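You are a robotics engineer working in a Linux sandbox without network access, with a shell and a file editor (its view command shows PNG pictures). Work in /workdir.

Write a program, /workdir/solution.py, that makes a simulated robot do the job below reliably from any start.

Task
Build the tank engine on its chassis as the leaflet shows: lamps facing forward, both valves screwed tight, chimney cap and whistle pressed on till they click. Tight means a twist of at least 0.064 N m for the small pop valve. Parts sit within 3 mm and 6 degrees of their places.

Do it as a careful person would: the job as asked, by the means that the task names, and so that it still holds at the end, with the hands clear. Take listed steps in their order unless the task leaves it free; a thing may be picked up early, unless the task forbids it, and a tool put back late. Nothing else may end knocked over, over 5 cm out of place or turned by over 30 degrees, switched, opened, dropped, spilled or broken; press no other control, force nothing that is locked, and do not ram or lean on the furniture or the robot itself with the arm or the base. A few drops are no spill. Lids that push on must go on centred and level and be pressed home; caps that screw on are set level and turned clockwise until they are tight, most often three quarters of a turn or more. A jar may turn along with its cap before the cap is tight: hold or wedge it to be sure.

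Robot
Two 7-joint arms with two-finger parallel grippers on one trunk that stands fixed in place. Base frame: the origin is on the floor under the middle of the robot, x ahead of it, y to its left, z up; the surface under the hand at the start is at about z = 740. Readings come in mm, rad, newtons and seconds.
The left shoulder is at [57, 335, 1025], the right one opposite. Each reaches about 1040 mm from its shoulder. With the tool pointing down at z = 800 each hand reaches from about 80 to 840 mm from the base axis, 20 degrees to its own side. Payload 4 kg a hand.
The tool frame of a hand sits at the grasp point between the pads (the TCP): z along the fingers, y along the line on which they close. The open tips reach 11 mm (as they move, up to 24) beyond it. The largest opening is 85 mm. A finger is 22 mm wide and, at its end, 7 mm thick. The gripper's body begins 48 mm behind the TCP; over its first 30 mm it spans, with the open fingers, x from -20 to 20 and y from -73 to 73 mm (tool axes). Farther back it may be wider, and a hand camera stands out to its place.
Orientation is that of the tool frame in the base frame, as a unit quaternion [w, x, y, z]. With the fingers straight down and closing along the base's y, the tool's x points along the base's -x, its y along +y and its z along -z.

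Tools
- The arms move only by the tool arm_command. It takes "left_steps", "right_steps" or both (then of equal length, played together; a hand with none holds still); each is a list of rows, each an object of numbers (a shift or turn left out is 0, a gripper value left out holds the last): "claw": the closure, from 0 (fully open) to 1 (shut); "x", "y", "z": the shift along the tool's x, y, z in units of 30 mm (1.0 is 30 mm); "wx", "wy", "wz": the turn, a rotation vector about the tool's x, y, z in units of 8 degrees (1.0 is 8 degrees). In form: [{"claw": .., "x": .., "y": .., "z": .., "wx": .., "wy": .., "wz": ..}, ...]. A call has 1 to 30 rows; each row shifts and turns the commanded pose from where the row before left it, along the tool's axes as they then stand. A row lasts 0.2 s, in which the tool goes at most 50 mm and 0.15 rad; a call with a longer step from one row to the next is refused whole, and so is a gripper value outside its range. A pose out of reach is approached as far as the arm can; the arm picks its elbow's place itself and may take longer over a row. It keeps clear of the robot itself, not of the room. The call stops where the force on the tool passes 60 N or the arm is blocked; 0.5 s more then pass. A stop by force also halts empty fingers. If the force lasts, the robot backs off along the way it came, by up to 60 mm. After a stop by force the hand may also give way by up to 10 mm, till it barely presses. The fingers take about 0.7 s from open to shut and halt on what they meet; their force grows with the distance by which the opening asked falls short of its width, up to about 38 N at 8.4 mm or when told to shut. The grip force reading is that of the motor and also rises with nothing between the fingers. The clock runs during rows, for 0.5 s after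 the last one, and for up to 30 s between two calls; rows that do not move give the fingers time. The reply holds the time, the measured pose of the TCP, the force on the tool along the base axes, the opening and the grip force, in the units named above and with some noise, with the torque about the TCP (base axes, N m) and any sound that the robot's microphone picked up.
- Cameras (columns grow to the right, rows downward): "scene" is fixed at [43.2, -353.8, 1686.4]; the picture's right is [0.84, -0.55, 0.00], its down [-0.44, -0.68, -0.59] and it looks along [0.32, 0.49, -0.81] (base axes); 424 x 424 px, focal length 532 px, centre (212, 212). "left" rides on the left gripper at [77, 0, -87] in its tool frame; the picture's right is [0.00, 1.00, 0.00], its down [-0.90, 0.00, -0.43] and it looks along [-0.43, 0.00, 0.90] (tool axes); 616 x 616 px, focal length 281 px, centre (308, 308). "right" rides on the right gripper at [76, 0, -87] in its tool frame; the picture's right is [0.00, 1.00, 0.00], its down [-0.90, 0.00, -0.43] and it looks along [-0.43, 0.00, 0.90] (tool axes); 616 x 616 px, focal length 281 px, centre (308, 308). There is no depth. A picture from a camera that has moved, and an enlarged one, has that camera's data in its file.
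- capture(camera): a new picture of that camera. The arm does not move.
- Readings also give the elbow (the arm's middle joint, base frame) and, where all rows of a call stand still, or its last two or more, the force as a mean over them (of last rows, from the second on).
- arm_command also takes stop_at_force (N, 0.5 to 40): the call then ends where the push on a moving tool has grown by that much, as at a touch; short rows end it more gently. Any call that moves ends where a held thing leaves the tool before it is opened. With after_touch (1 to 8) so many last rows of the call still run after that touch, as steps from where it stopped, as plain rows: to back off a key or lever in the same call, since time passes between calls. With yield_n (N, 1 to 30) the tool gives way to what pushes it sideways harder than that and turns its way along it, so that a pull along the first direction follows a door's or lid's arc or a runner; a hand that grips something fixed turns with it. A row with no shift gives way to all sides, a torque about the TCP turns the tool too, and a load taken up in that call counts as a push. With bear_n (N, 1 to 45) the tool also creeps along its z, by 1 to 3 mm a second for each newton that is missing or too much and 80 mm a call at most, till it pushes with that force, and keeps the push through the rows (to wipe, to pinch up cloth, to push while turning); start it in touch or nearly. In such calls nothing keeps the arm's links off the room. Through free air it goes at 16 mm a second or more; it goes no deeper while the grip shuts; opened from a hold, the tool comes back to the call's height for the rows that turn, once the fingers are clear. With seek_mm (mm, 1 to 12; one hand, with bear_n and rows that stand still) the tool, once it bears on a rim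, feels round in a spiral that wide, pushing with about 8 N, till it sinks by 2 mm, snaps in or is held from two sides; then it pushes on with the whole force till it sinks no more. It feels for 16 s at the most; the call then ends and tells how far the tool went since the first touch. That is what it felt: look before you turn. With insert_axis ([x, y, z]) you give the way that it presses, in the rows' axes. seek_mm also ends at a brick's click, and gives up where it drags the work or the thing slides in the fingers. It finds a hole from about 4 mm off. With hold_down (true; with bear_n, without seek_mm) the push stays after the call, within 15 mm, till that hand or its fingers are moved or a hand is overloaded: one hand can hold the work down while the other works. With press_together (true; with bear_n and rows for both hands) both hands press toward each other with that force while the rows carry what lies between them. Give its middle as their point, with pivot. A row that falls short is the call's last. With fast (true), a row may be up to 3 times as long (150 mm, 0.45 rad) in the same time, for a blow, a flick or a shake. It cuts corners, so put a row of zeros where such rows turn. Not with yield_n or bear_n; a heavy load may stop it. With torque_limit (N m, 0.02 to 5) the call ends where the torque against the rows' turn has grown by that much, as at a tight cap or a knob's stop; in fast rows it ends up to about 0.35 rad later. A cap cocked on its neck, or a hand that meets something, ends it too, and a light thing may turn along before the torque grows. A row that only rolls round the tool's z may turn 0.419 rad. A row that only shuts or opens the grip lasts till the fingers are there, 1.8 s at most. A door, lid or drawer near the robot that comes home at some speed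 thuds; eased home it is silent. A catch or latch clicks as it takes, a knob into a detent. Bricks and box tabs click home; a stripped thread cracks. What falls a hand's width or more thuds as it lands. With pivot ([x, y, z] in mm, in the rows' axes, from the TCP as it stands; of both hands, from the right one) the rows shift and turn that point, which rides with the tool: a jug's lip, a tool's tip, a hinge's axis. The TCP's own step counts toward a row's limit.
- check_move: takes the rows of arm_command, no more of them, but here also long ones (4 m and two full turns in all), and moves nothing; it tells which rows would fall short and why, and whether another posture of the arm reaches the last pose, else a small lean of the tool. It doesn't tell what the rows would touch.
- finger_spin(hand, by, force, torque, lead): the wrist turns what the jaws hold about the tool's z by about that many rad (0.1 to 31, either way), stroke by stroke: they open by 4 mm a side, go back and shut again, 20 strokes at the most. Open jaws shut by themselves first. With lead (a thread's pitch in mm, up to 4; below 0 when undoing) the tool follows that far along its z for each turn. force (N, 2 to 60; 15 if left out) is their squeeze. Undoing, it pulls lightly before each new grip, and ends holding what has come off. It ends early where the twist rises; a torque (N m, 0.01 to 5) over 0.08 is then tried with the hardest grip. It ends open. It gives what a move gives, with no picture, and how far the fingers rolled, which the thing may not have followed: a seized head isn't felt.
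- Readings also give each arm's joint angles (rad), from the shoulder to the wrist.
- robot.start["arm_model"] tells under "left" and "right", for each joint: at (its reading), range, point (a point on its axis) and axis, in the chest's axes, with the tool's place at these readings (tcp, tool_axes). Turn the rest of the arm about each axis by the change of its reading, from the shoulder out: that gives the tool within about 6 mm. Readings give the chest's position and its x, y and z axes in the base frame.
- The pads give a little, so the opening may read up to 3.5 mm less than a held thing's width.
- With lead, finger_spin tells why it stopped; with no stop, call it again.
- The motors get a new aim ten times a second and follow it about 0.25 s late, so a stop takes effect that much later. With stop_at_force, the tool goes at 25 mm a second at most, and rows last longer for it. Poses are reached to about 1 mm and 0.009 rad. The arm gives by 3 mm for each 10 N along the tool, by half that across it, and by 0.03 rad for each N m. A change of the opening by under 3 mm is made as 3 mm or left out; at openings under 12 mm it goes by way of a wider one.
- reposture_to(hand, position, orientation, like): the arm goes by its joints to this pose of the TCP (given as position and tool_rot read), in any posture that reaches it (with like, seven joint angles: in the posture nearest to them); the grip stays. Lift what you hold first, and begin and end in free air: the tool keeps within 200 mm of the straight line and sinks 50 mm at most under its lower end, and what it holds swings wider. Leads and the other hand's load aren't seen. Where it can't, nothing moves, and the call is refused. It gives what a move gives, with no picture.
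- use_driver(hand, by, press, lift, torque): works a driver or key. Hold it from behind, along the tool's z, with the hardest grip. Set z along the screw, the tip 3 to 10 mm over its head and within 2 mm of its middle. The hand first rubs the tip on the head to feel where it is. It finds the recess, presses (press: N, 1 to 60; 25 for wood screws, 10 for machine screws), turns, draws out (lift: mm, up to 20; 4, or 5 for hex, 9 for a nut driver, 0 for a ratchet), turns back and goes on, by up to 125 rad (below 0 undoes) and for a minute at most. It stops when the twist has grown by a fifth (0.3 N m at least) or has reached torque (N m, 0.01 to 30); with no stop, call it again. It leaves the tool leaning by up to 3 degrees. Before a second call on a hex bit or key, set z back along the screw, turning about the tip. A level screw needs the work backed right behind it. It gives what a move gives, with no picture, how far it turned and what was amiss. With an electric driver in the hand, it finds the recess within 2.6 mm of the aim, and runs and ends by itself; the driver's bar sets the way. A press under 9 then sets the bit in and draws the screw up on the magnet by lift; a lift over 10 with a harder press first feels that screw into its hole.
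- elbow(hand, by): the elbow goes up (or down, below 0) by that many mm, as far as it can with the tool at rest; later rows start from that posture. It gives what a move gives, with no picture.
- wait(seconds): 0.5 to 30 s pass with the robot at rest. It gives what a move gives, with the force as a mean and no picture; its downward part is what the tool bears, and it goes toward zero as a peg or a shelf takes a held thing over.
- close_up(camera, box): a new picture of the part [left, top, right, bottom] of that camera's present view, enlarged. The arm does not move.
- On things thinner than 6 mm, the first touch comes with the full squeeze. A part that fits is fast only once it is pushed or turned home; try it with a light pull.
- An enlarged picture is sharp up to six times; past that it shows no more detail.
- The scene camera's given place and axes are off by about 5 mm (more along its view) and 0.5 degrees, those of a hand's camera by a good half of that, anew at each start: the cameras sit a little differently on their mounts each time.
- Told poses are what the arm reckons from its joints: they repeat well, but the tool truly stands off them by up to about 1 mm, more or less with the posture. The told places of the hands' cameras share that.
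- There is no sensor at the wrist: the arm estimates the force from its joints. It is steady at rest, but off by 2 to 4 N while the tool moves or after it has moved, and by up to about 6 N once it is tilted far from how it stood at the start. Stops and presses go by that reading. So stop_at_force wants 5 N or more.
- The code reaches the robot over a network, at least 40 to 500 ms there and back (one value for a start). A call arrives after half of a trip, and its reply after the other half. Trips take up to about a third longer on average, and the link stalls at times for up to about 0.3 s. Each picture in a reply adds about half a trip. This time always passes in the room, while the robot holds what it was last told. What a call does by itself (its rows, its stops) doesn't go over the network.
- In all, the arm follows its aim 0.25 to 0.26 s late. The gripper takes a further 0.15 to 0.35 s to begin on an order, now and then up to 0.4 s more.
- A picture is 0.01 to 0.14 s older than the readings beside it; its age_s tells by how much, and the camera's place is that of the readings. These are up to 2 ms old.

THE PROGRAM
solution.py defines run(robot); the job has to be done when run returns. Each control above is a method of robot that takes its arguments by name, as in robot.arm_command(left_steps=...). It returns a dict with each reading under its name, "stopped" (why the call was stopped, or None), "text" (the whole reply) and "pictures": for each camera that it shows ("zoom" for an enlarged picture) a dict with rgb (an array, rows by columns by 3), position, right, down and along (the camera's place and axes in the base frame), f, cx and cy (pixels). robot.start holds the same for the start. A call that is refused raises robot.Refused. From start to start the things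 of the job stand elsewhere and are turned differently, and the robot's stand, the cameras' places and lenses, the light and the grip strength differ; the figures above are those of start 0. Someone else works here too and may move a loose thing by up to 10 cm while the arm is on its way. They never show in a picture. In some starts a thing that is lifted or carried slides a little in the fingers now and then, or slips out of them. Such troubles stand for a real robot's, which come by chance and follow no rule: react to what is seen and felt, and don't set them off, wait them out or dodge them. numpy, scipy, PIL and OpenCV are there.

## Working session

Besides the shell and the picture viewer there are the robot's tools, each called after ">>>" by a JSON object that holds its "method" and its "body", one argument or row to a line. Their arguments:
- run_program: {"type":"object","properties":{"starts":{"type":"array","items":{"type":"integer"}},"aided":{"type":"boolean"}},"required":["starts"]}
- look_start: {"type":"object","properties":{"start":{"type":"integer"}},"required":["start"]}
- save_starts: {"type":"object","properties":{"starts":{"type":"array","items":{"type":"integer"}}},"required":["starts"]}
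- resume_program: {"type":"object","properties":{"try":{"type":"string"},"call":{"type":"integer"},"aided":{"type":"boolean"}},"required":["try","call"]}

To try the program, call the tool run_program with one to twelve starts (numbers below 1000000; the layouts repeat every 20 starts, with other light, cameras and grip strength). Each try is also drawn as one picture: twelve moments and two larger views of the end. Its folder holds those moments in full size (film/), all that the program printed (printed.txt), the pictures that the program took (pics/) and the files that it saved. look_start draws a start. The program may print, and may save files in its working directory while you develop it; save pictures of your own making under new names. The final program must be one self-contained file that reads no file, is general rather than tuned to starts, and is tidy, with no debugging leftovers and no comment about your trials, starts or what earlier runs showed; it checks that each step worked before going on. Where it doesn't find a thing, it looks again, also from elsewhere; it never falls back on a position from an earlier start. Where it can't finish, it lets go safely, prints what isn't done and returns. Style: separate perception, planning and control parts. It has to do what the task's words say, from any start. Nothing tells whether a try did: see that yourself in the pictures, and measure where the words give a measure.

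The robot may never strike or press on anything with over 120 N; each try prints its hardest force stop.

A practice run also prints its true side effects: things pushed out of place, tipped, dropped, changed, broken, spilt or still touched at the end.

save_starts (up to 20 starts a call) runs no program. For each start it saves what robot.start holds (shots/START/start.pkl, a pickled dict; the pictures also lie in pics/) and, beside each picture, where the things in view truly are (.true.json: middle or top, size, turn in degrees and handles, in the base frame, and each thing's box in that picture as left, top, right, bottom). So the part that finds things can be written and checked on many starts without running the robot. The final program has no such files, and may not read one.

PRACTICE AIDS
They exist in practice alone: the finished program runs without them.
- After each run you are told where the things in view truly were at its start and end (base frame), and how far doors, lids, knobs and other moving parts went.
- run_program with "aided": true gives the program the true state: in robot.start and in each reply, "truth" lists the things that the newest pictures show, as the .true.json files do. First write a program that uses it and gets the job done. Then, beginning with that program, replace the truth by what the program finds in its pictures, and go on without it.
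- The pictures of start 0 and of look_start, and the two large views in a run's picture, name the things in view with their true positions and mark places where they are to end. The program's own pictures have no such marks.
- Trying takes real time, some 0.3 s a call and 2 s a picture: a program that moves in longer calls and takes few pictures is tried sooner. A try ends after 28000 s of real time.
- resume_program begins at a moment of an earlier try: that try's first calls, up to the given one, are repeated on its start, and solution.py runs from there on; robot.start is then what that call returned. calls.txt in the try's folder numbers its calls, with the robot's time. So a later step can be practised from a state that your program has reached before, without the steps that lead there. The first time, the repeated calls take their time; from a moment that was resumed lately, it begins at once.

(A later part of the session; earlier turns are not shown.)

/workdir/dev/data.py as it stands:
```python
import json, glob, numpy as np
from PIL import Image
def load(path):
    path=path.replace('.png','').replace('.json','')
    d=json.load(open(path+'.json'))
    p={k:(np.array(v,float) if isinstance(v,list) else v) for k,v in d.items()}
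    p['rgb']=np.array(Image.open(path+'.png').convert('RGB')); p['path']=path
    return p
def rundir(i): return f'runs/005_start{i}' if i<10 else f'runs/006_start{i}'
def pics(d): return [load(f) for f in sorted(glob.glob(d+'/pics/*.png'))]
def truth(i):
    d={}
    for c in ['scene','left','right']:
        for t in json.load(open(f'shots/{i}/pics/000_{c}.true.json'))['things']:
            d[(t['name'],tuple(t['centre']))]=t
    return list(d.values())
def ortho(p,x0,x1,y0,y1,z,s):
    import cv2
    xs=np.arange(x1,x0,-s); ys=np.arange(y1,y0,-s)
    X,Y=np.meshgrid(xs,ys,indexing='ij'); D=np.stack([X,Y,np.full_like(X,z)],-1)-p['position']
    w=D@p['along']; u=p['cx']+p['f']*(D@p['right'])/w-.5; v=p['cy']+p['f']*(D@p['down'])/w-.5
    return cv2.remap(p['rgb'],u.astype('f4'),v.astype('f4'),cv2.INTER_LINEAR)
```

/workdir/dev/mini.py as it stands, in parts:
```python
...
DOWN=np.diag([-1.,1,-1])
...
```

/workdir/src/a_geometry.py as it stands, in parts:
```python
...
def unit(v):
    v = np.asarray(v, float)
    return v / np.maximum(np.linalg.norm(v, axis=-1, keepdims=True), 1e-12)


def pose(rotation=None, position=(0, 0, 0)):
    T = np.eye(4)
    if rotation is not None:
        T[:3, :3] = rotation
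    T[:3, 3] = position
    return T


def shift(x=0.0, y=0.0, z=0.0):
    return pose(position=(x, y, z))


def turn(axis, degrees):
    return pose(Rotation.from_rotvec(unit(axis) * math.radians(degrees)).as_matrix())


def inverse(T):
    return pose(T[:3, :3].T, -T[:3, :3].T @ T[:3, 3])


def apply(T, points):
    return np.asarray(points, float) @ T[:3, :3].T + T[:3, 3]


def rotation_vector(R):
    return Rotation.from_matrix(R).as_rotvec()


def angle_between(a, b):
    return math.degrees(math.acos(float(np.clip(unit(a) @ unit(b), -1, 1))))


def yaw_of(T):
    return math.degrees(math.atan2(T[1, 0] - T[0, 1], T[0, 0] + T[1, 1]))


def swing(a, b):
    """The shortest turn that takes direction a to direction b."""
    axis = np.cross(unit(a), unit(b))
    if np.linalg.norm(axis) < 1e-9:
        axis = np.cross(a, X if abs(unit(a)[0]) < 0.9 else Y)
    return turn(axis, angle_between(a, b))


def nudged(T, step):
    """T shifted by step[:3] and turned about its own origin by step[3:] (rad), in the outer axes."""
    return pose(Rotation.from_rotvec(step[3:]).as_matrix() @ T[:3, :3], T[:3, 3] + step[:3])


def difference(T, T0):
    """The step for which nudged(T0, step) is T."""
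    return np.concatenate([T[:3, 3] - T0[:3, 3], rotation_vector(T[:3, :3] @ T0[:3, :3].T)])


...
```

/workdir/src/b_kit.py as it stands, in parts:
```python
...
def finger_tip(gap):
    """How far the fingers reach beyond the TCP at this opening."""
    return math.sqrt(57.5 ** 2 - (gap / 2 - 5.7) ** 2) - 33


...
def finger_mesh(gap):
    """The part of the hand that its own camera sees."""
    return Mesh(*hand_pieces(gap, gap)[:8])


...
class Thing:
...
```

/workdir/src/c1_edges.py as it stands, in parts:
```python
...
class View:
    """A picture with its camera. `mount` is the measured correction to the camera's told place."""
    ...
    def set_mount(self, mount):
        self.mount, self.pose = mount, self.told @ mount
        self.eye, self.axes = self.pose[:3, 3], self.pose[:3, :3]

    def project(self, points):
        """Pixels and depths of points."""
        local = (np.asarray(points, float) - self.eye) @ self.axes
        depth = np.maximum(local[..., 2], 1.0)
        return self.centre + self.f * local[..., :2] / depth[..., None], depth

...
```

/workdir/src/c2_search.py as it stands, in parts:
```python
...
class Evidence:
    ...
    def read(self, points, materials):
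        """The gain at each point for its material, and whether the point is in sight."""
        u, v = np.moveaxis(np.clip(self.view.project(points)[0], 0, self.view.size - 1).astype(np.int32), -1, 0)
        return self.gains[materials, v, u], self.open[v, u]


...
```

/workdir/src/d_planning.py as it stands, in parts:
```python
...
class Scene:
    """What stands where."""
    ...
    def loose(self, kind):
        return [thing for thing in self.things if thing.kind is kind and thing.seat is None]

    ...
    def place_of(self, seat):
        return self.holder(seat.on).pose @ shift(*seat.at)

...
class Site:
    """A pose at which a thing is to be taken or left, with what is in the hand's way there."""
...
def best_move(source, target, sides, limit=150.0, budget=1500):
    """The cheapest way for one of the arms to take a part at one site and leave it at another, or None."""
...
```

View /workdir/view/a.png

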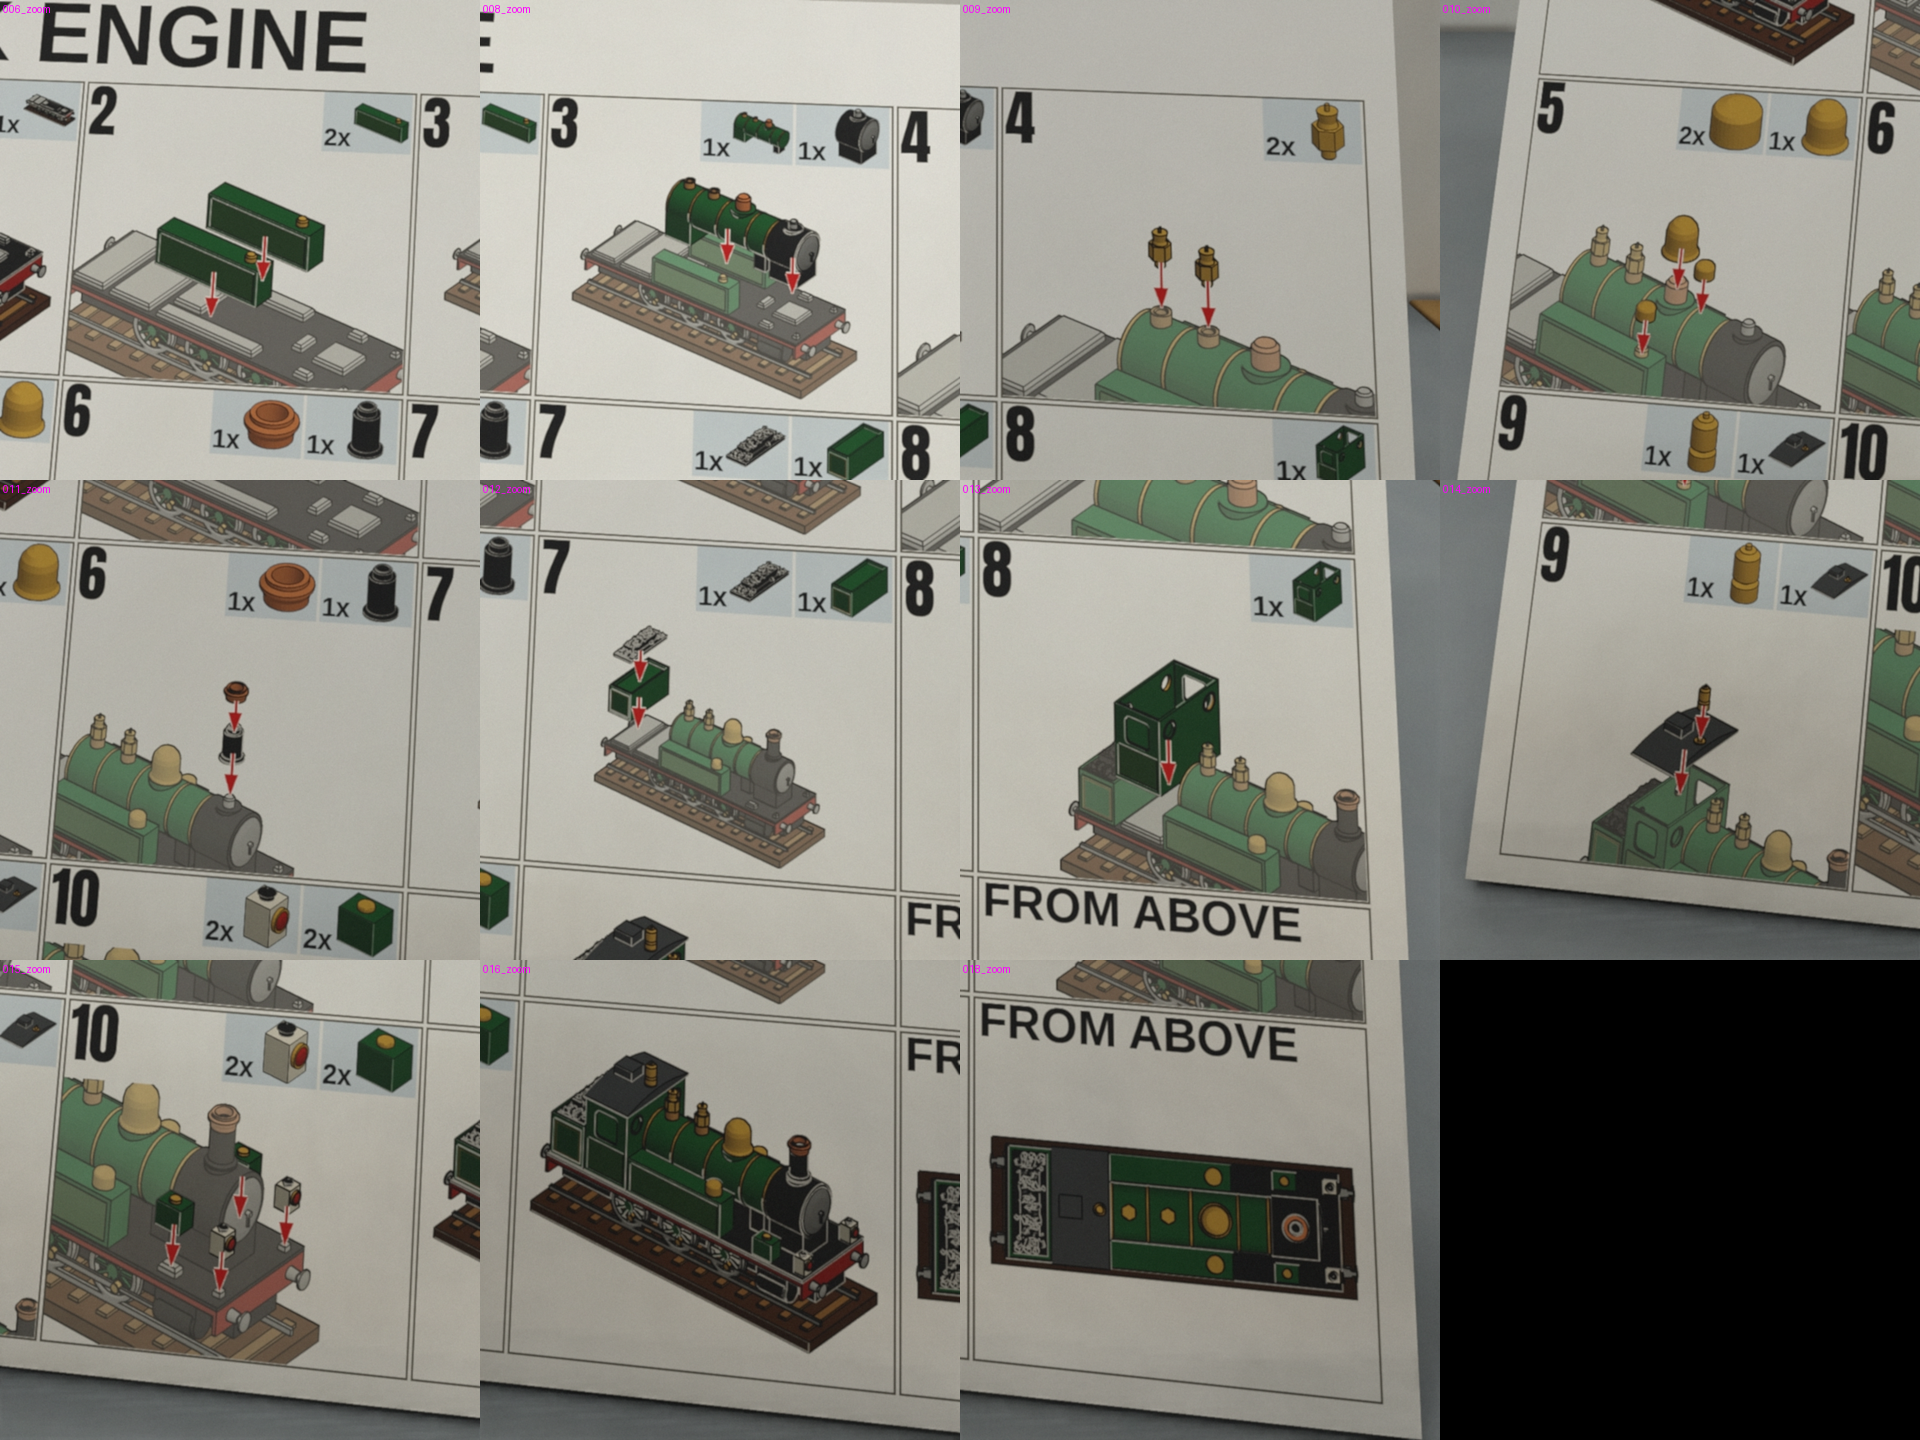

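View /workdir/view/b.png

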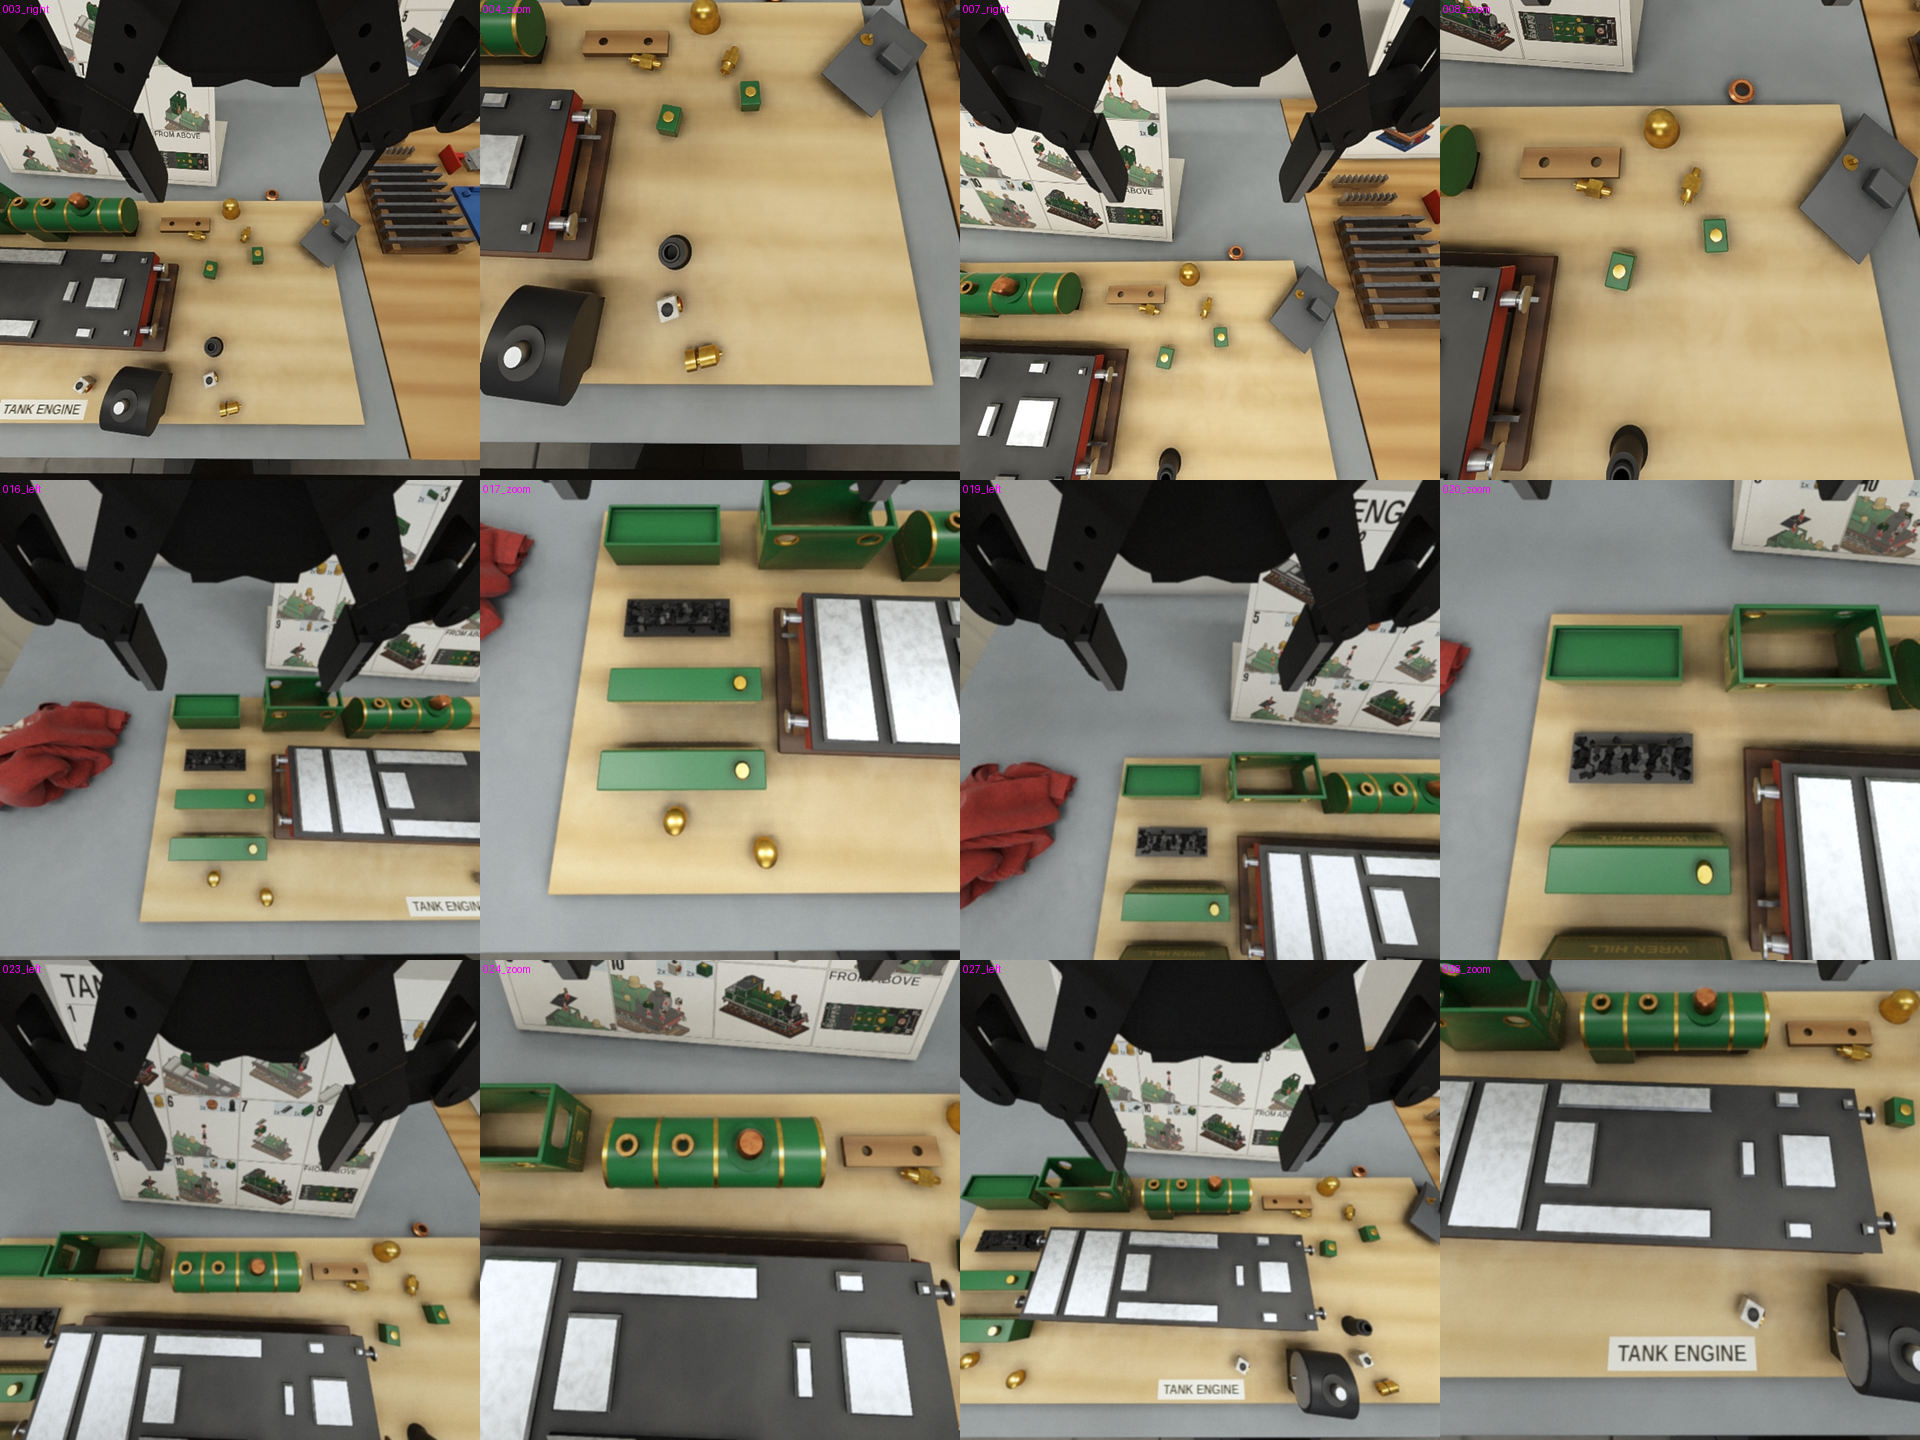

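```bash
cd /workdir && cat > dev/stub0.py <<'EOF'
def lying(origin, axis, spin=0):
    z=unit(axis); x=unit(np.cross(Z,z)); return pose(np.column_stack([x,np.cross(z,x),z]),origin)@turn(Z,spin)
def start0_scene():
    up=lambda x,y,yaw,z=749: shift(x,y,z)@turn(Z,yaw)
    s=Scene(); s.board=Thing(BOARD,up(400,200,0,739)); s.chassis=Thing(CHASSIS,up(382.3,237,-92))
    R=pose(swing(Z,[0,-.18,.98])[:3,:3],(492.8,-200.9,750.8))@turn(Z,47)@shift(z=0)
    s.things=[s.chassis,Thing(CARD,up(623,207.5,-5.1,739)),Thing(RACK,up(510.3,47.5,-90)),Thing(DOME,up(540,-31,0)),Thing(CHIMNEY,up(320,-12,0)),Thing(BUNKER,up(520,525,0)),Thing(COAL,up(442,512,0)),
      Thing(BOILER,up(505,206,-90)),Thing(CAB,up(521,378,0)),Thing(LAMP,up(277,148,-118)),Thing(LAMP,up(283,-10,-73)),Thing(LID,up(261,438,0)),Thing(LID,up(281,507,0)),
      Thing(TANK,up(318,500,-90)),Thing(TANK,up(378,500,-90)),Thing(SANDBOX,up(427,-2,169)),Thing(SANDBOX,up(451,-75,-178)),Thing(SMOKEBOX,up(269,65,84)),
      Thing(VALVE,lying((485.3,10.3,756.1),(.21,.98,0))),Thing(VALVE,lying((504.9,-63,756),(-.93,.37,0))),Thing(WHISTLE,lying((250.2,-24.3,755.3),(.19,-.98,0))),
      Thing(CAP,up(580.4,-108,0,739.3)),Thing(ROOF,R)]
    return s
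EOF
cat > dev/plan0.py <<'EOF'
exec(open('dev/lib.py').read()); exec(open('dev/stub0.py').read())
st=pickle.load(open('shots/0/start.pkl','rb'))
for side in ('left','right'):
    m=st['arm_model'][side]; print(side, {k:(v if k!='joints' else v[-1]) for k,v in m.items()} if isinstance(m,dict) else m)
s=start0_scene()
for seat in LEAFLET:
    t0=time.time(); best=None
    for th in s.loose(seat.kind):
        mv=best_move(Site(s,th,th.pose),Site(s,th,s.place_of(seat)),('left','right'))
        if mv and (best is None or mv.cost<best[0].cost): best=(mv,th)
    th=best[1] if best else s.loose(seat.kind)[0]
    if best:
        mv=best[0]; g=inverse(th.pose)@mv.take.tool
        d=lambda T:'yaw %4.0f lean %3.0f'%(yaw_of(swing(T[:3,2],-Z)@T@DOWN),angle_between(T[:3,2],-Z))
        print('%-18s %5s cost %5.1f w %.1f take[%4.1f p%.1f %s] leave[%4.1f p%.1f %s] tip %s  %.1fs'%(seat.name,mv.side,mv.cost,mv.width,mv.take.cost,mv.take.play,d(mv.take.tool),mv.leave.cost,mv.leave.play,d(mv.leave.tool),apply(g,[0,0,finger_tip(mv.width)]).round(1),time.time()-t0))
    else: print(seat.name,'NONE %.1fs'%(time.time()-t0))
    th.pose=s.place_of(seat); th.seat=seat
EOF
python dev/plan0.py
```

```text
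left {'at': [-0.5133, 0.33161, -0.81297, 1.61129, 0.24731, 1.30324, 2.80265], 'range': [[-3.05433, 3.05433], [-2.19911, 2.19911], [-3.05433, 3.05433], [0.03491, 2.53073], [-3.05433, 3.05433], [-2.04204, 2.04204], [-3.05433, 3.05433]], 'point': [[60.0, 330.0, -128.4], [57.4, 334.7, 0.0], [113.9, 373.9, 198.9], [171.9, 401.5, 399.3], [360.0, 328.9, 346.3], [456.4, 294.8, 318.5], [456.8, 294.5, 151.1]], 'axis': [[0.0, 0.0, -1.0], [-0.491, 0.8712, 0.0], [0.2836, 0.1599, 0.9455], [0.2608, 0.936, -0.2365], [0.9105, -0.3199, -0.2619], [0.3314, 0.9435, -0.0002], [0.0023, -0.001, -1.0]], 'slides': [False, False, False, False, False, False, False], 'tcp': [457.1, 294.3, 9.0], 'tool_axes': [[-1.0, -0.0011, -0.0023], [-0.0011, 1.0, -0.0011], [0.0023, -0.001, -1.0]]}
right {'at': [0.09355, 0.6065, -0.64019, 1.21457, 0.35203, 1.42908, 2.44852], 'range': [[-3.05433, 3.05433], [-2.19911, 2.19911], [-3.05433, 3.05433], [0.03491, 2.53073], [-3.05433, 3.05433], [-2.04204, 2.04204], [-3.05433, 3.05433]], 'point': [[60.0, -330.0, -128.4], [60.5, -335.4, 0.0], [180.5, -330.5, 172.9], [296.3, -314.5, 347.9], [451.2, -177.6, 320.5], [531.6, -110.3, 305.4], [531.5, -110.4, 138.0]], 'axis': [[0.0, 0.0, 1.0], [-0.0935, 0.9956, 0.0], [-0.5675, -0.0533, -0.8216], [-0.5636, 0.7526, 0.3405], [-0.7605, -0.6337, 0.142], [-0.6403, 0.7682, -0.0009], [-0.0001, 0.0011, 1.0]], 'slides': [False, False, False, False, False, False, False], 'tcp': [531.5, -110.5, -4.1], 'tool_axes': [[-1.0, -0.0018, -0.0001], [-0.0018, 1.0, -0.0011], [0.0001, -0.0011, -1.0]]}
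left side tank      left cost   8.3 w 26.0 take[ 2.9 p4.0 yaw  -90 lean  15] leave[ 4.2 p4.0 yaw  -92 lean  15] tip [ 6.2  0.  28.2]  5.7s
right side tank     left cost  10.6 w 26.0 take[ 3.0 p4.0 yaw  -90 lean  15] leave[ 6.1 p4.0 yaw  -92 lean  15] tip [ 4.9  0.  33. ]  0.3s
boiler             right cost  24.0 w 54.0 take[ 2.8 p4.0 yaw  -90 lean  15] leave[ 2.8 p4.0 yaw  -92 lean  15] tip [54.4  0.  40.6]  5.0s
smokebox            left cost  21.6 w 58.0 take[ 2.6 p4.0 yaw   84 lean  15] leave[16.9 p4.0 yaw  -92 lean  15] tip [-0.8  0.  36.6]  3.0s
rear valve          left cost  67.2 w 16.2 take[23.7 p2.5 yaw  158 lean   0] leave[28.8 p4.0 yaw  -77 lean  90] tip [-0.  -4.5 22.4]  5.7s
front valve NONE 2.2s
left filler lid     left cost  31.3 w 18.0 take[ 2.3 p4.0 yaw -135 lean  15] leave[ 9.2 p4.0 yaw  178 lean  15] tip [0.3 0.3 6.8]  4.1s
right filler lid   right cost  45.3 w 18.0 take[ 8.3 p4.0 yaw   30 lean  45] leave[21.9 p4.0 yaw   -2 lean  45] tip [ 5.9  3.4 10.4]  2.6s
dome cover          left cost   0.3 w 29.0 take[ 0.0 p4.0 yaw  120 lean   0] leave[ 0.1 p4.0 yaw  133 lean   0] tip [0. 0. 5.]  1.6s
chimney             left cost   1.4 w 20.0 take[ 0.7 p4.0 yaw   45 lean   0] leave[ 0.3 p4.0 yaw  118 lean   0] tip [ 0.  0. 12.]  1.8s
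chimney cap        right cost   5.2 w 25.0 take[ 1.0 p4.0 yaw  180 lean   0] leave[ 0.1 p4.0 yaw  -92 lean   0] tip [0. 0. 5.]  1.3s
bunker              left cost   2.3 w 44.0 take[ 1.4 p4.0 yaw  -90 lean   0] leave[ 0.1 p4.0 yaw  178 lean   0] tip [ 0.  0. 35.]  1.9s
coal                left cost   6.3 w 20.0 take[ 4.0 p4.0 yaw  -90 lean   0] leave[ 1.3 p4.0 yaw  178 lean   0] tip [ 0.  0. 11.]  1.4s
cab                 left cost   8.9 w 56.0 take[ 1.6 p4.0 yaw   90 lean   0] leave[ 0.3 p4.0 yaw  178 lean   0] tip [  0.  -20.7  78. ]  1.1s
roof                left cost  18.9 w 24.0 take[ 6.0 p4.0 yaw  -45 lean  24] leave[ 4.7 p4.0 yaw  178 lean  30] tip [-10.    3.1  24.3]  2.7s
whistle            right cost  62.1 w 12.6 take[ 4.9 p4.0 yaw  -79 lean   0] leave[33.6 p4.0 yaw   28 lean  90] tip [-0.  -3.  23.9]  2.4s
left lamp           left cost  10.0 w 14.0 take[ 2.8 p4.0 yaw  107 lean  15] leave[ 4.6 p4.0 yaw   88 lean  15] tip [ 7.9 -0.   5.8]  2.6s
right lamp          left cost  10.0 w 14.0 take[ 4.8 p4.0 yaw   62 lean  30] leave[ 4.6 p4.0 yaw   88 lean  30] tip [ 3.2 -0.   9.7]  0.7s
left sandbox        left cost  10.1 w 24.0 take[ 2.5 p4.0 yaw   92 lean  15] leave[ 5.0 p4.0 yaw  178 lean  15] tip [-0.   7.7  6.4]  5.7s
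right sandbox       left cost  15.5 w 24.0 take[ 2.5 p4.0 yaw   79 lean  15] leave[10.4 p4.0 yaw   -2 lean  15] tip [0.  7.7 6.4]  3.8s
```

```bash
cd /workdir && cat > src/e_control.py <<'EOF'


# ======================================================================================
# Control
# ======================================================================================

ROW_SHIFT, ROW_TURN, ROWS = 45.0, 0.14, 30      # the longest row used, in mm and rad, and the rows in a call


class Setback(Exception):
    """A step did not work out. The job goes on from what is found then."""


def paced(start, legs, speed=ROW_SHIFT):
    """Poses one row apart along the legs of a way, slower at both ends of each leg."""
    poses = []
    for leg in legs:
        path = [poses[-1] if poses else start] + list(leg)
        steps = np.array([difference(b, a) for a, b in zip(path, path[1:])])
        lengths = np.maximum(np.linalg.norm(steps[:, :3], axis=1) / speed, np.linalg.norm(steps[:, 3:], axis=1) / ROW_TURN) + 1e-9
        ends = np.cumsum(lengths)
        for count in itertools.count(1):
            marks = np.arange(count) + 0.5
            shares = np.minimum(1, np.minimum(marks, count - marks) / (1.5 if speed > 5 else 0.5))
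            if shares.sum() >= ends[-1]:
                break
        for mark in np.cumsum(shares) / shares.sum() * ends[-1] if ends[-1] > 1e-4 else ():
            i = min(np.searchsorted(ends, mark), len(ends) - 1)
            poses.append(nudged(path[i], steps[i] * (1 - (ends[i] - mark) / lengths[i])))
    return poses


def rows_for(start, poses):
    rows = []
    for before, after in zip([start] + list(poses), poses):
        step = inverse(before) @ after
        values = np.concatenate([step[:3, 3] / 30, np.degrees(rotation_vector(step[:3, :3])) / 8])
        rows.append(dict(zip(('x', 'y', 'z', 'wx', 'wy', 'wz'), values.tolist())))
    return rows


class Link:
    """The calls to the robot, with the newest readings."""

    def __init__(self, robot):
        self.robot, self.readings = robot, dict(robot.start)

    def call(self, control, **arguments):
        reply = getattr(self.robot, control)(**arguments)
        self.readings.update(reply)
        return reply


class Arm:
    """An arm with its gripper and camera. Rows move a commanded pose that cannot be read; `aim` keeps track of it."""

    def __init__(self, link, side):
        self.link, self.side, self.aim = link, side, None
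        start = link.robot.start
        model = start['arm_model'][side]
        self.roll_sign = np.sign(np.dot(model['axis'][-1], np.array(model['tool_axes'])[:, 2]))
        self.camera = View(start['pictures'][side])
        self.lens = inverse(self.tool) @ self.camera.told
        self.aim, self.mount = self.tool, np.eye(4)
        self.load = self.in_hand = None     # the thing in the fingers and its pose in the tool frame

    def reading(self, name):
        return self.link.readings[f'{self.side}_{name}']

    @property
    def tool(self):
        w, x, y, z = self.reading('tool_rot')
        return pose(Rotation.from_quat([x, y, z, w]).as_matrix(), self.reading('position'))

    @property
    def gap(self):
        return float(np.clip(self.reading('finger_gap'), 0, FULL_GAP))

    @property
    def roll(self):
        return self.roll_sign * math.degrees(self.reading('joint angles')[-1])

    def send(self, poses, gap=None, **options):
        """Plays the poses row by row and tells why it stopped, if it did."""
        for first in range(0, len(poses), ROWS):
            chunk = poses[first:first + ROWS]
            rows = rows_for(self.aim, chunk)
            if gap is not None:
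                rows[0]['claw'] = float(np.clip(1 - gap / FULL_GAP, 0, 1))
            reply = self.link.call('arm_command', **{f'{self.side}_steps': rows}, **options)
            self.aim = chunk[-1]
            if reply['stopped'] or 'bear_n' in options:
                self.aim = self.tool
            if reply['stopped']:
                return reply['stopped']
        return None

    def move(self, *legs, gap=None):
        """Goes through free air."""
        poses = paced(self.aim, legs) or [self.aim]
        length = np.linalg.norm(poses[-1][:3, 3] - self.aim[:3, 3])
        stopped = self.send(poses, gap)
        error = difference(self.tool, self.aim)
        astray = np.linalg.norm(error[:3]) > 3 or np.linalg.norm(error[3:]) > 0.04
        self.aim = nudged(self.aim, error * (1 if astray else 0.5 * (length > 15)))
        if stopped or np.linalg.norm(error[:3]) > 8 or np.linalg.norm(error[3:]) > 0.1:
            raise Setback(f'the {self.side} arm did not arrive ({stopped or "it fell short"})')

    def settle(self, goal, tolerance=0.3):
        """Trims the commanded pose until the tool stands at the goal, against the friction in the joints."""
        for _ in range(4):
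            error = difference(goal, self.tool)
            if np.linalg.norm(error[:2]) < tolerance and abs(error[2]) < 2 * tolerance and np.linalg.norm(error[3:]) < 0.012:
                break
            self.send(paced(self.aim, [[nudged(self.aim, error)]]))

    def probe(self, way, force=8.0, speed=2.0):
        """Goes slowly by this vector and tells whether it met something."""
        return bool(self.send(paced(self.aim, [[shift(*way) @ self.aim]], speed), stop_at_force=force))

    def set_gap(self, gap):
        self.send([self.aim], gap)

    def reaches(self, poses):
        """Whether the arm can go through these poses, each of which may be far from the one before."""
        return not self.link.call('check_move', **{f'{self.side}_steps': rows_for(self.aim, poses)}).get(
            f'{self.side} hand would fall short')

    def look(self, points=None, margin=12.0):
        """A picture of the hand's camera, enlarged round the points with a margin in mm."""
        camera, size = self.camera, int(self.camera.size[0])
        camera.told = self.tool @ self.lens
        camera.set_mount(self.mount)
        if points is None:
            picture = self.link.call('capture', camera=self.side)['pictures'][self.side]
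        else:
            pixels, depths = camera.project(points)
            low, high = np.clip(pixels.min(0), 0, size), np.clip(pixels.max(0), 0, size)
            side = int(np.clip((high - low).max() + 2 * margin * camera.f / np.median(depths), size / 6 + 1, size))
            left, top = np.clip((low + high - side) / 2, 0, size - side).astype(int).tolist()
            picture = self.link.call('close_up', camera=self.side, box=[left, top, left + side, top + side])['pictures']['zoom']
        return View(picture, self.mount, [(finger_mesh(round(self.gap)), self.tool)])
EOF
cat > dev/build.py <<'EOF'
"""python dev/build.py [tail files...] -> solution.py"""
import sys,glob
parts=[open(f).read() for f in sorted(glob.glob('/workdir/src/[a-z]*.py'))]
for f in sys.argv[1:]: parts.append('\n\n'+open(f).read())
open('/workdir/solution.py','w').write(''.join(parts))
compile(''.join(parts),'solution.py','exec')
EOF
cat runs/008_start0/printed.txt | head -40 | cut -c1-600; ls runs/008_start0; cat solution.py | tail -40
```

```text
go t 2.3 [ 0.2 -0.  -1.1] [0.11 0.   0.23] [ 0.33  0.53 -0.79  1.66  0.41  1.13  1.91] [1.6, 0.0, 1.2] 85.1 None
 wait t 3.7 [-0.3 -0.3 -0.3] [-0.11  0.    0.11] [ 0.33  0.52 -0.79  1.66  0.41  1.13  1.92] [0.5, -1.2, -0.3] 85.1 None
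 again t 4.8 [ 0.4  0.5 -0.4] [-0.11  0.    0.11] [ 0.32  0.52 -0.79  1.66  0.4   1.13  1.92] [2.5, -1.3, -0.4] 85.1 None
 again t 5.9 [-0.2 -0.2  0.9] [ 0.34 -0.34 -0.34] [ 0.33  0.52 -0.79  1.66  0.41  1.14  1.92] [1.0, -1.6, 0.8] 85.1 None
 zero t 7.0 [-0.3 -0.3  0.7] [ 0.34 -0.34 -0.34] [ 0.33  0.52 -0.79  1.66  0.41  1.14  1.92] [0.9, -1.6, 0.7] 85.1 None
go t 10.2 [-0.8  0.2 -1.8] [-0.32  0.32  0.32] [-0.19  0.44 -0.36  1.66  0.16  1.08  1.35] [0.7, -1.2, 1.8] 85.1 None
 wait t 11.6 [-0.7  0.3 -1.5] [-0.08  0.24  0.16] [-0.18  0.44 -0.36  1.66  0.16  1.07  1.35] [0.6, -0.5, 1.3] 85.1 None
 again t 12.7 [ 0.  -0.3 -0.4] [-0.08  0.24  0.16] [-0.18  0.44 -0.36  1.66  0.16  1.08  1.35] [0.8, -0.1, 0.4] 85.1 None
 again t 13.8 [0.7 0.8 0.5] [ 0.32 -0.16 -0.4 ] [-0.18  0.43 -0.36  1.66  0.17  1.08  1.35] [0.5, -0.2, 1.5] 85.1 None
 zero t 14.8 [0.6 0.6 0.5] [ 0.32 -0.16 -0.4 ] [-0.18  0.43 -0.36  1.66  0.17  1.08  1.35] [0.5, -0.2, 1.6] 85.1 None
go t 17.9 [-0.5 -1.4 -0.9] [-0.24 -0.09  0.48] [-0.47  0.04  0.    2.17 -0.01  0.94  0.64] [-0.1, -1.7, 1.3] 85.1 None
 wait t 19.3 [-0.2 -1.6 -1.1] [-0.1   0.12  0.24] [-0.46  0.04  0.    2.17  0.    0.94  0.63] [-0.3, -1.6, 0.8] 85.1 None
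 again t 20.4 [-0.3  0.6  0.1] [-0.1   0.12  0.24] [-0.47  0.04  0.    2.17 -0.    0.94  0.64] [0.4, -1.2, 0.4] 85.1 None
 again t 21.4 [-0.2  0.5  0. ] [-0.1   0.12 -0.21] [-0.47  0.04  0.    2.17  0.    0.94  0.65] [0.3, -2.0, 0.5] 85.1 None
 zero t 22.5 [-0.2  0.5  0. ] [-0.1   0.12 -0.21] [-0.47  0.04  0.    2.17  0.    0.94  0.65] [0.3, -2.0, 0.5] 85.1 None
go t 26.4 [-0.1 -0.8  0.2] [ 0.17 -0.28 -0.1 ] [ 0.67  0.72 -0.52  1.56  0.93  1.59  0.62] [2.5, -2.2, 0.0] 85.1 None
 wait t 27.8 [-0.2 -0.7  0.1] [ 0.05 -0.29 -0.19] [ 0.67  0.72 -0.52  1.56  0.93  1.59  0.62] [0.7, -1.9, 1.8] 85.1 None
 again t 28.8 [0.6 0.2 0.5] [-0.02 -0.31  0.34] [ 0.67  0.72 -0.52  1.55  0.93  1.59  0.62] [1.3, -3.0, 1.2] 85.1 None
 again t 29.9 [-0.6  0.   0.2] [-0.09  0.46 -0.18] [ 0.67  0.72 -0.52  1.56  0.93  1.59  0.63] [1.0, -1.8, 0.6] 85.1 None
 zero t 31.0 [-0.5 -0.1  0. ] [-0.09  0.46 -0.18] [ 0.67  0.72 -0.52  1.56  0.93  1.59  0.63] [1.0, -1.8, 0.5] 85.1 None
go t 33.9 [ 0.1 -0.2 -0.8] [ 0.23 -0.34  0.  ] [ 0.41  0.84 -1.03  1.51  0.75  1.23  1.59] [0.7, 0.3, 1.3] 85.1 None
 wait t 35.2 [ 0.3  0.2 -0.6] [ 0.23 -0.46  0.11] [ 0.4   0.84 -1.03  1.51  0.75  1.23  1.59] [0.3, 0.1, 1.2] 85.1 None
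 again t 36.3 [ 0.   0.1 -0.7] [0.   0.34 0.11] [ 0.4   0.84 -1.04  1.5   0.74  1.23  1.6 ] [0.9, -0.4, 0.4] 85.1 None
 again t 37.4 [0.  0.2 0.7] [-0.34 -0.11  0.11] [ 0.4   0.83 -1.04  1.51  0.74  1.22  1.59] [0.9, -0.1, 1.0] 85.1 None
 zero t 38.5 [-0.2  0.3  0.4] [-0.34 -0.11  0.11] [ 0.4   0.83 -1.04  1.51  0.74  1.22  1.59] [1.0, -0.2, 1.0] 85.1 None
small 0.1 t 39.5 [0.  0.  0.1]  [ 0.4   0.83 -1.04  1.51  0.74  1.22  1.59] [1.0, -0.2, 1.0] 85.1 None
small 0.1 t 40.6 [0. 0. 0.]  [ 0.4   0.83 -1.04  1.51  0.74  1.22  1.59] [0.9, -0.2, 1.0] 85.1 None
small 0.2 t 41.7 [0. 0. 0.]  [ 0.4   0.83 -1.04  1.51  0.74  1.22  1.59] [1.0, -0.2, 1.1] 85.1 None
small 0.3 t 42.8 [0. 0. 0.]  [ 0.4   0.83 -1.04  1.51  0.74  1.22  1.59] [1.0, -0.3, 1.0] 85.1 None
small 0.5 t 43.9 [0.7 0.8 0. ]  [ 0.39  0.83 -1.04  1.51  0.74  1.22  1.59] [0.3, -0.4, 0.0] 85.1 None
small 1 t 44.9 [-0.4  1.3  0.1]  [ 0.39  0.83 -1.04  1.52  0.74  1.22  1.59] [0.4, -1.0, 0.1] 85.1 None
small -0.2 t 46.0 [ 0.1 -0.1  0. ]  [ 0.39  0.83 -1.04  1.52  0.74  1.22  1.59] [0.5, -1.0, 0.2] 85.1 None
small -0.2 t 47.1 [-0.4 -1.   0.1]  [ 0.39  0.83 -1.04  1.52  0.74  1.22  1.59] [-0.8, -1.1, 1.5] 85.1 None
small -0.5 t 48.1 [-0.1  0.1 -0.1]  [ 0.39  0.83 -1.04  1.52  0.74  1.22  1.59] [-0.8, -1.0, 1.5] 85.1 None
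small -1 t 49.2 [ 0.4 -1.5 -0.2]  [ 0.4   0.83 -1.04  1.51  0.74  1.22  1.59] [-0.7, -0.8, 1.4] 85.1 None
0.2 50.7 68.3 0.1
0.5 52.2 42.3 0.0
0.7 53.8 25.3 0.2
0.72 54.9 25.3 0.1
0.8 56.4 17.2 0.0
calls.txt
film
film.png
log.pkl
pics
printed.txt
solution.py
    d=np.asarray(X,float)-p['position']; z=d@p['along']
    return p['cx']+p['f']*(d@p['right'])/z, p['cy']+p['f']*(d@p['down'])/z, z
def zoom(robot,cam,p,X,rad):
    u,v,z=proj(p,X); h=max(51.5,rad*p['f']/z); N=p['rgb'].shape[0]
    h=min(h,N/2)
    u=min(max(u,h),N-h); v=min(max(v,h),N-h)
    return robot.close_up(camera=cam,box=[int(u-h),int(v-h),int(u-h)+int(2*h),int(v-h)+int(2*h)])['pictures']['zoom']
def cap(robot,cam): return robot.capture(camera=cam)['pictures'][cam]
def run(robot):
    np.set_printoptions(precision=2,suppress=True,linewidth=200)
    b=Bot(robot); log=[]
    def rep(tag,p=None,R=None):
        q,Q=b.pose('left'); log.append({k:v for k,v in b.last.items() if k!='pictures'})
        print(tag,'t',b.last['time_s'],q if p is None else q-p,'' if R is None else np.degrees(Rot.from_matrix(Q@R.T).as_rotvec()),np.array(b.last['left_joint angles']),b.last['left_wrist_force'],b.last['left_finger_gap'],b.last['stopped'])
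    def cmd(rows,**kw):
        b.last=robot.arm_command(left_steps=rows,**kw)
    for p,R in [((350,0,950),DOWN),((500,300,950),Rz(90)@DOWN),((300,450,950),Rz(170)@DOWN),((450,100,950),Rz(60)@DOWN@Ry(-45)),((350,-80,900),DOWN)]:
        b.go('left',p,R); rep('go',np.array(p),R)
        b.last=robot.wait(seconds=.5); rep(' wait',np.array(p),R)
        b.go('left',p,R); rep(' again',np.array(p),R)
        b.go('left',p,R); rep(' again',np.array(p),R)
        cmd([{}]); rep(' zero',np.array(p),R)
    for d in (.1,.1,.2,.3,.5,1,-.2,-.2,-.5,-1):
        q=b.pose('left')[0]; cmd([{'y':d/30}]); rep('small %g'%d,q)
    for c in (.2,.5,.7,.72,.8,.85,.9,1,.9,.8,0):
        cmd([{'claw':c}]); print(c,b.last['time_s'],b.last['left_finger_gap'],b.last['left_grasp_force'])
    for rows in ([{'wz':10}],[{'wz':-10}],[{'x':-20}],[{'wz':3},{'wy':10},{'z':2}]):
        r=robot.check_move(left_steps=rows); print({k:v for k,v in r.items() if not k.startswith(('left_','right_'))})
    cmd([{'claw':1}]); b.go('left',(350,-100,790),DOWN); rep('above')
    cmd([{'z':1}],stop_at_force=6); rep('touch'); print(b.last['text'])
    b.last=robot.wait(seconds=.5); rep('wait')
    cmd([{}]); rep('zero')
    cmd([{'z':-.3}]); rep('up 9')
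    cmd([{'z':.1}]*6,stop_at_force=6); rep('touch slow')
    cmd([{'z':-.2}]); rep('up 6')
    cmd([{}]*8,bear_n=8); rep('bear');print(b.last['text'])
    cmd([{}]*8,bear_n=20); rep('bear20')
    cmd([{}]); rep('zero')
    cmd([{'z':-1.5}]*2); rep('up')
    pickle.dump(log,open('log.pkl','wb'))
```

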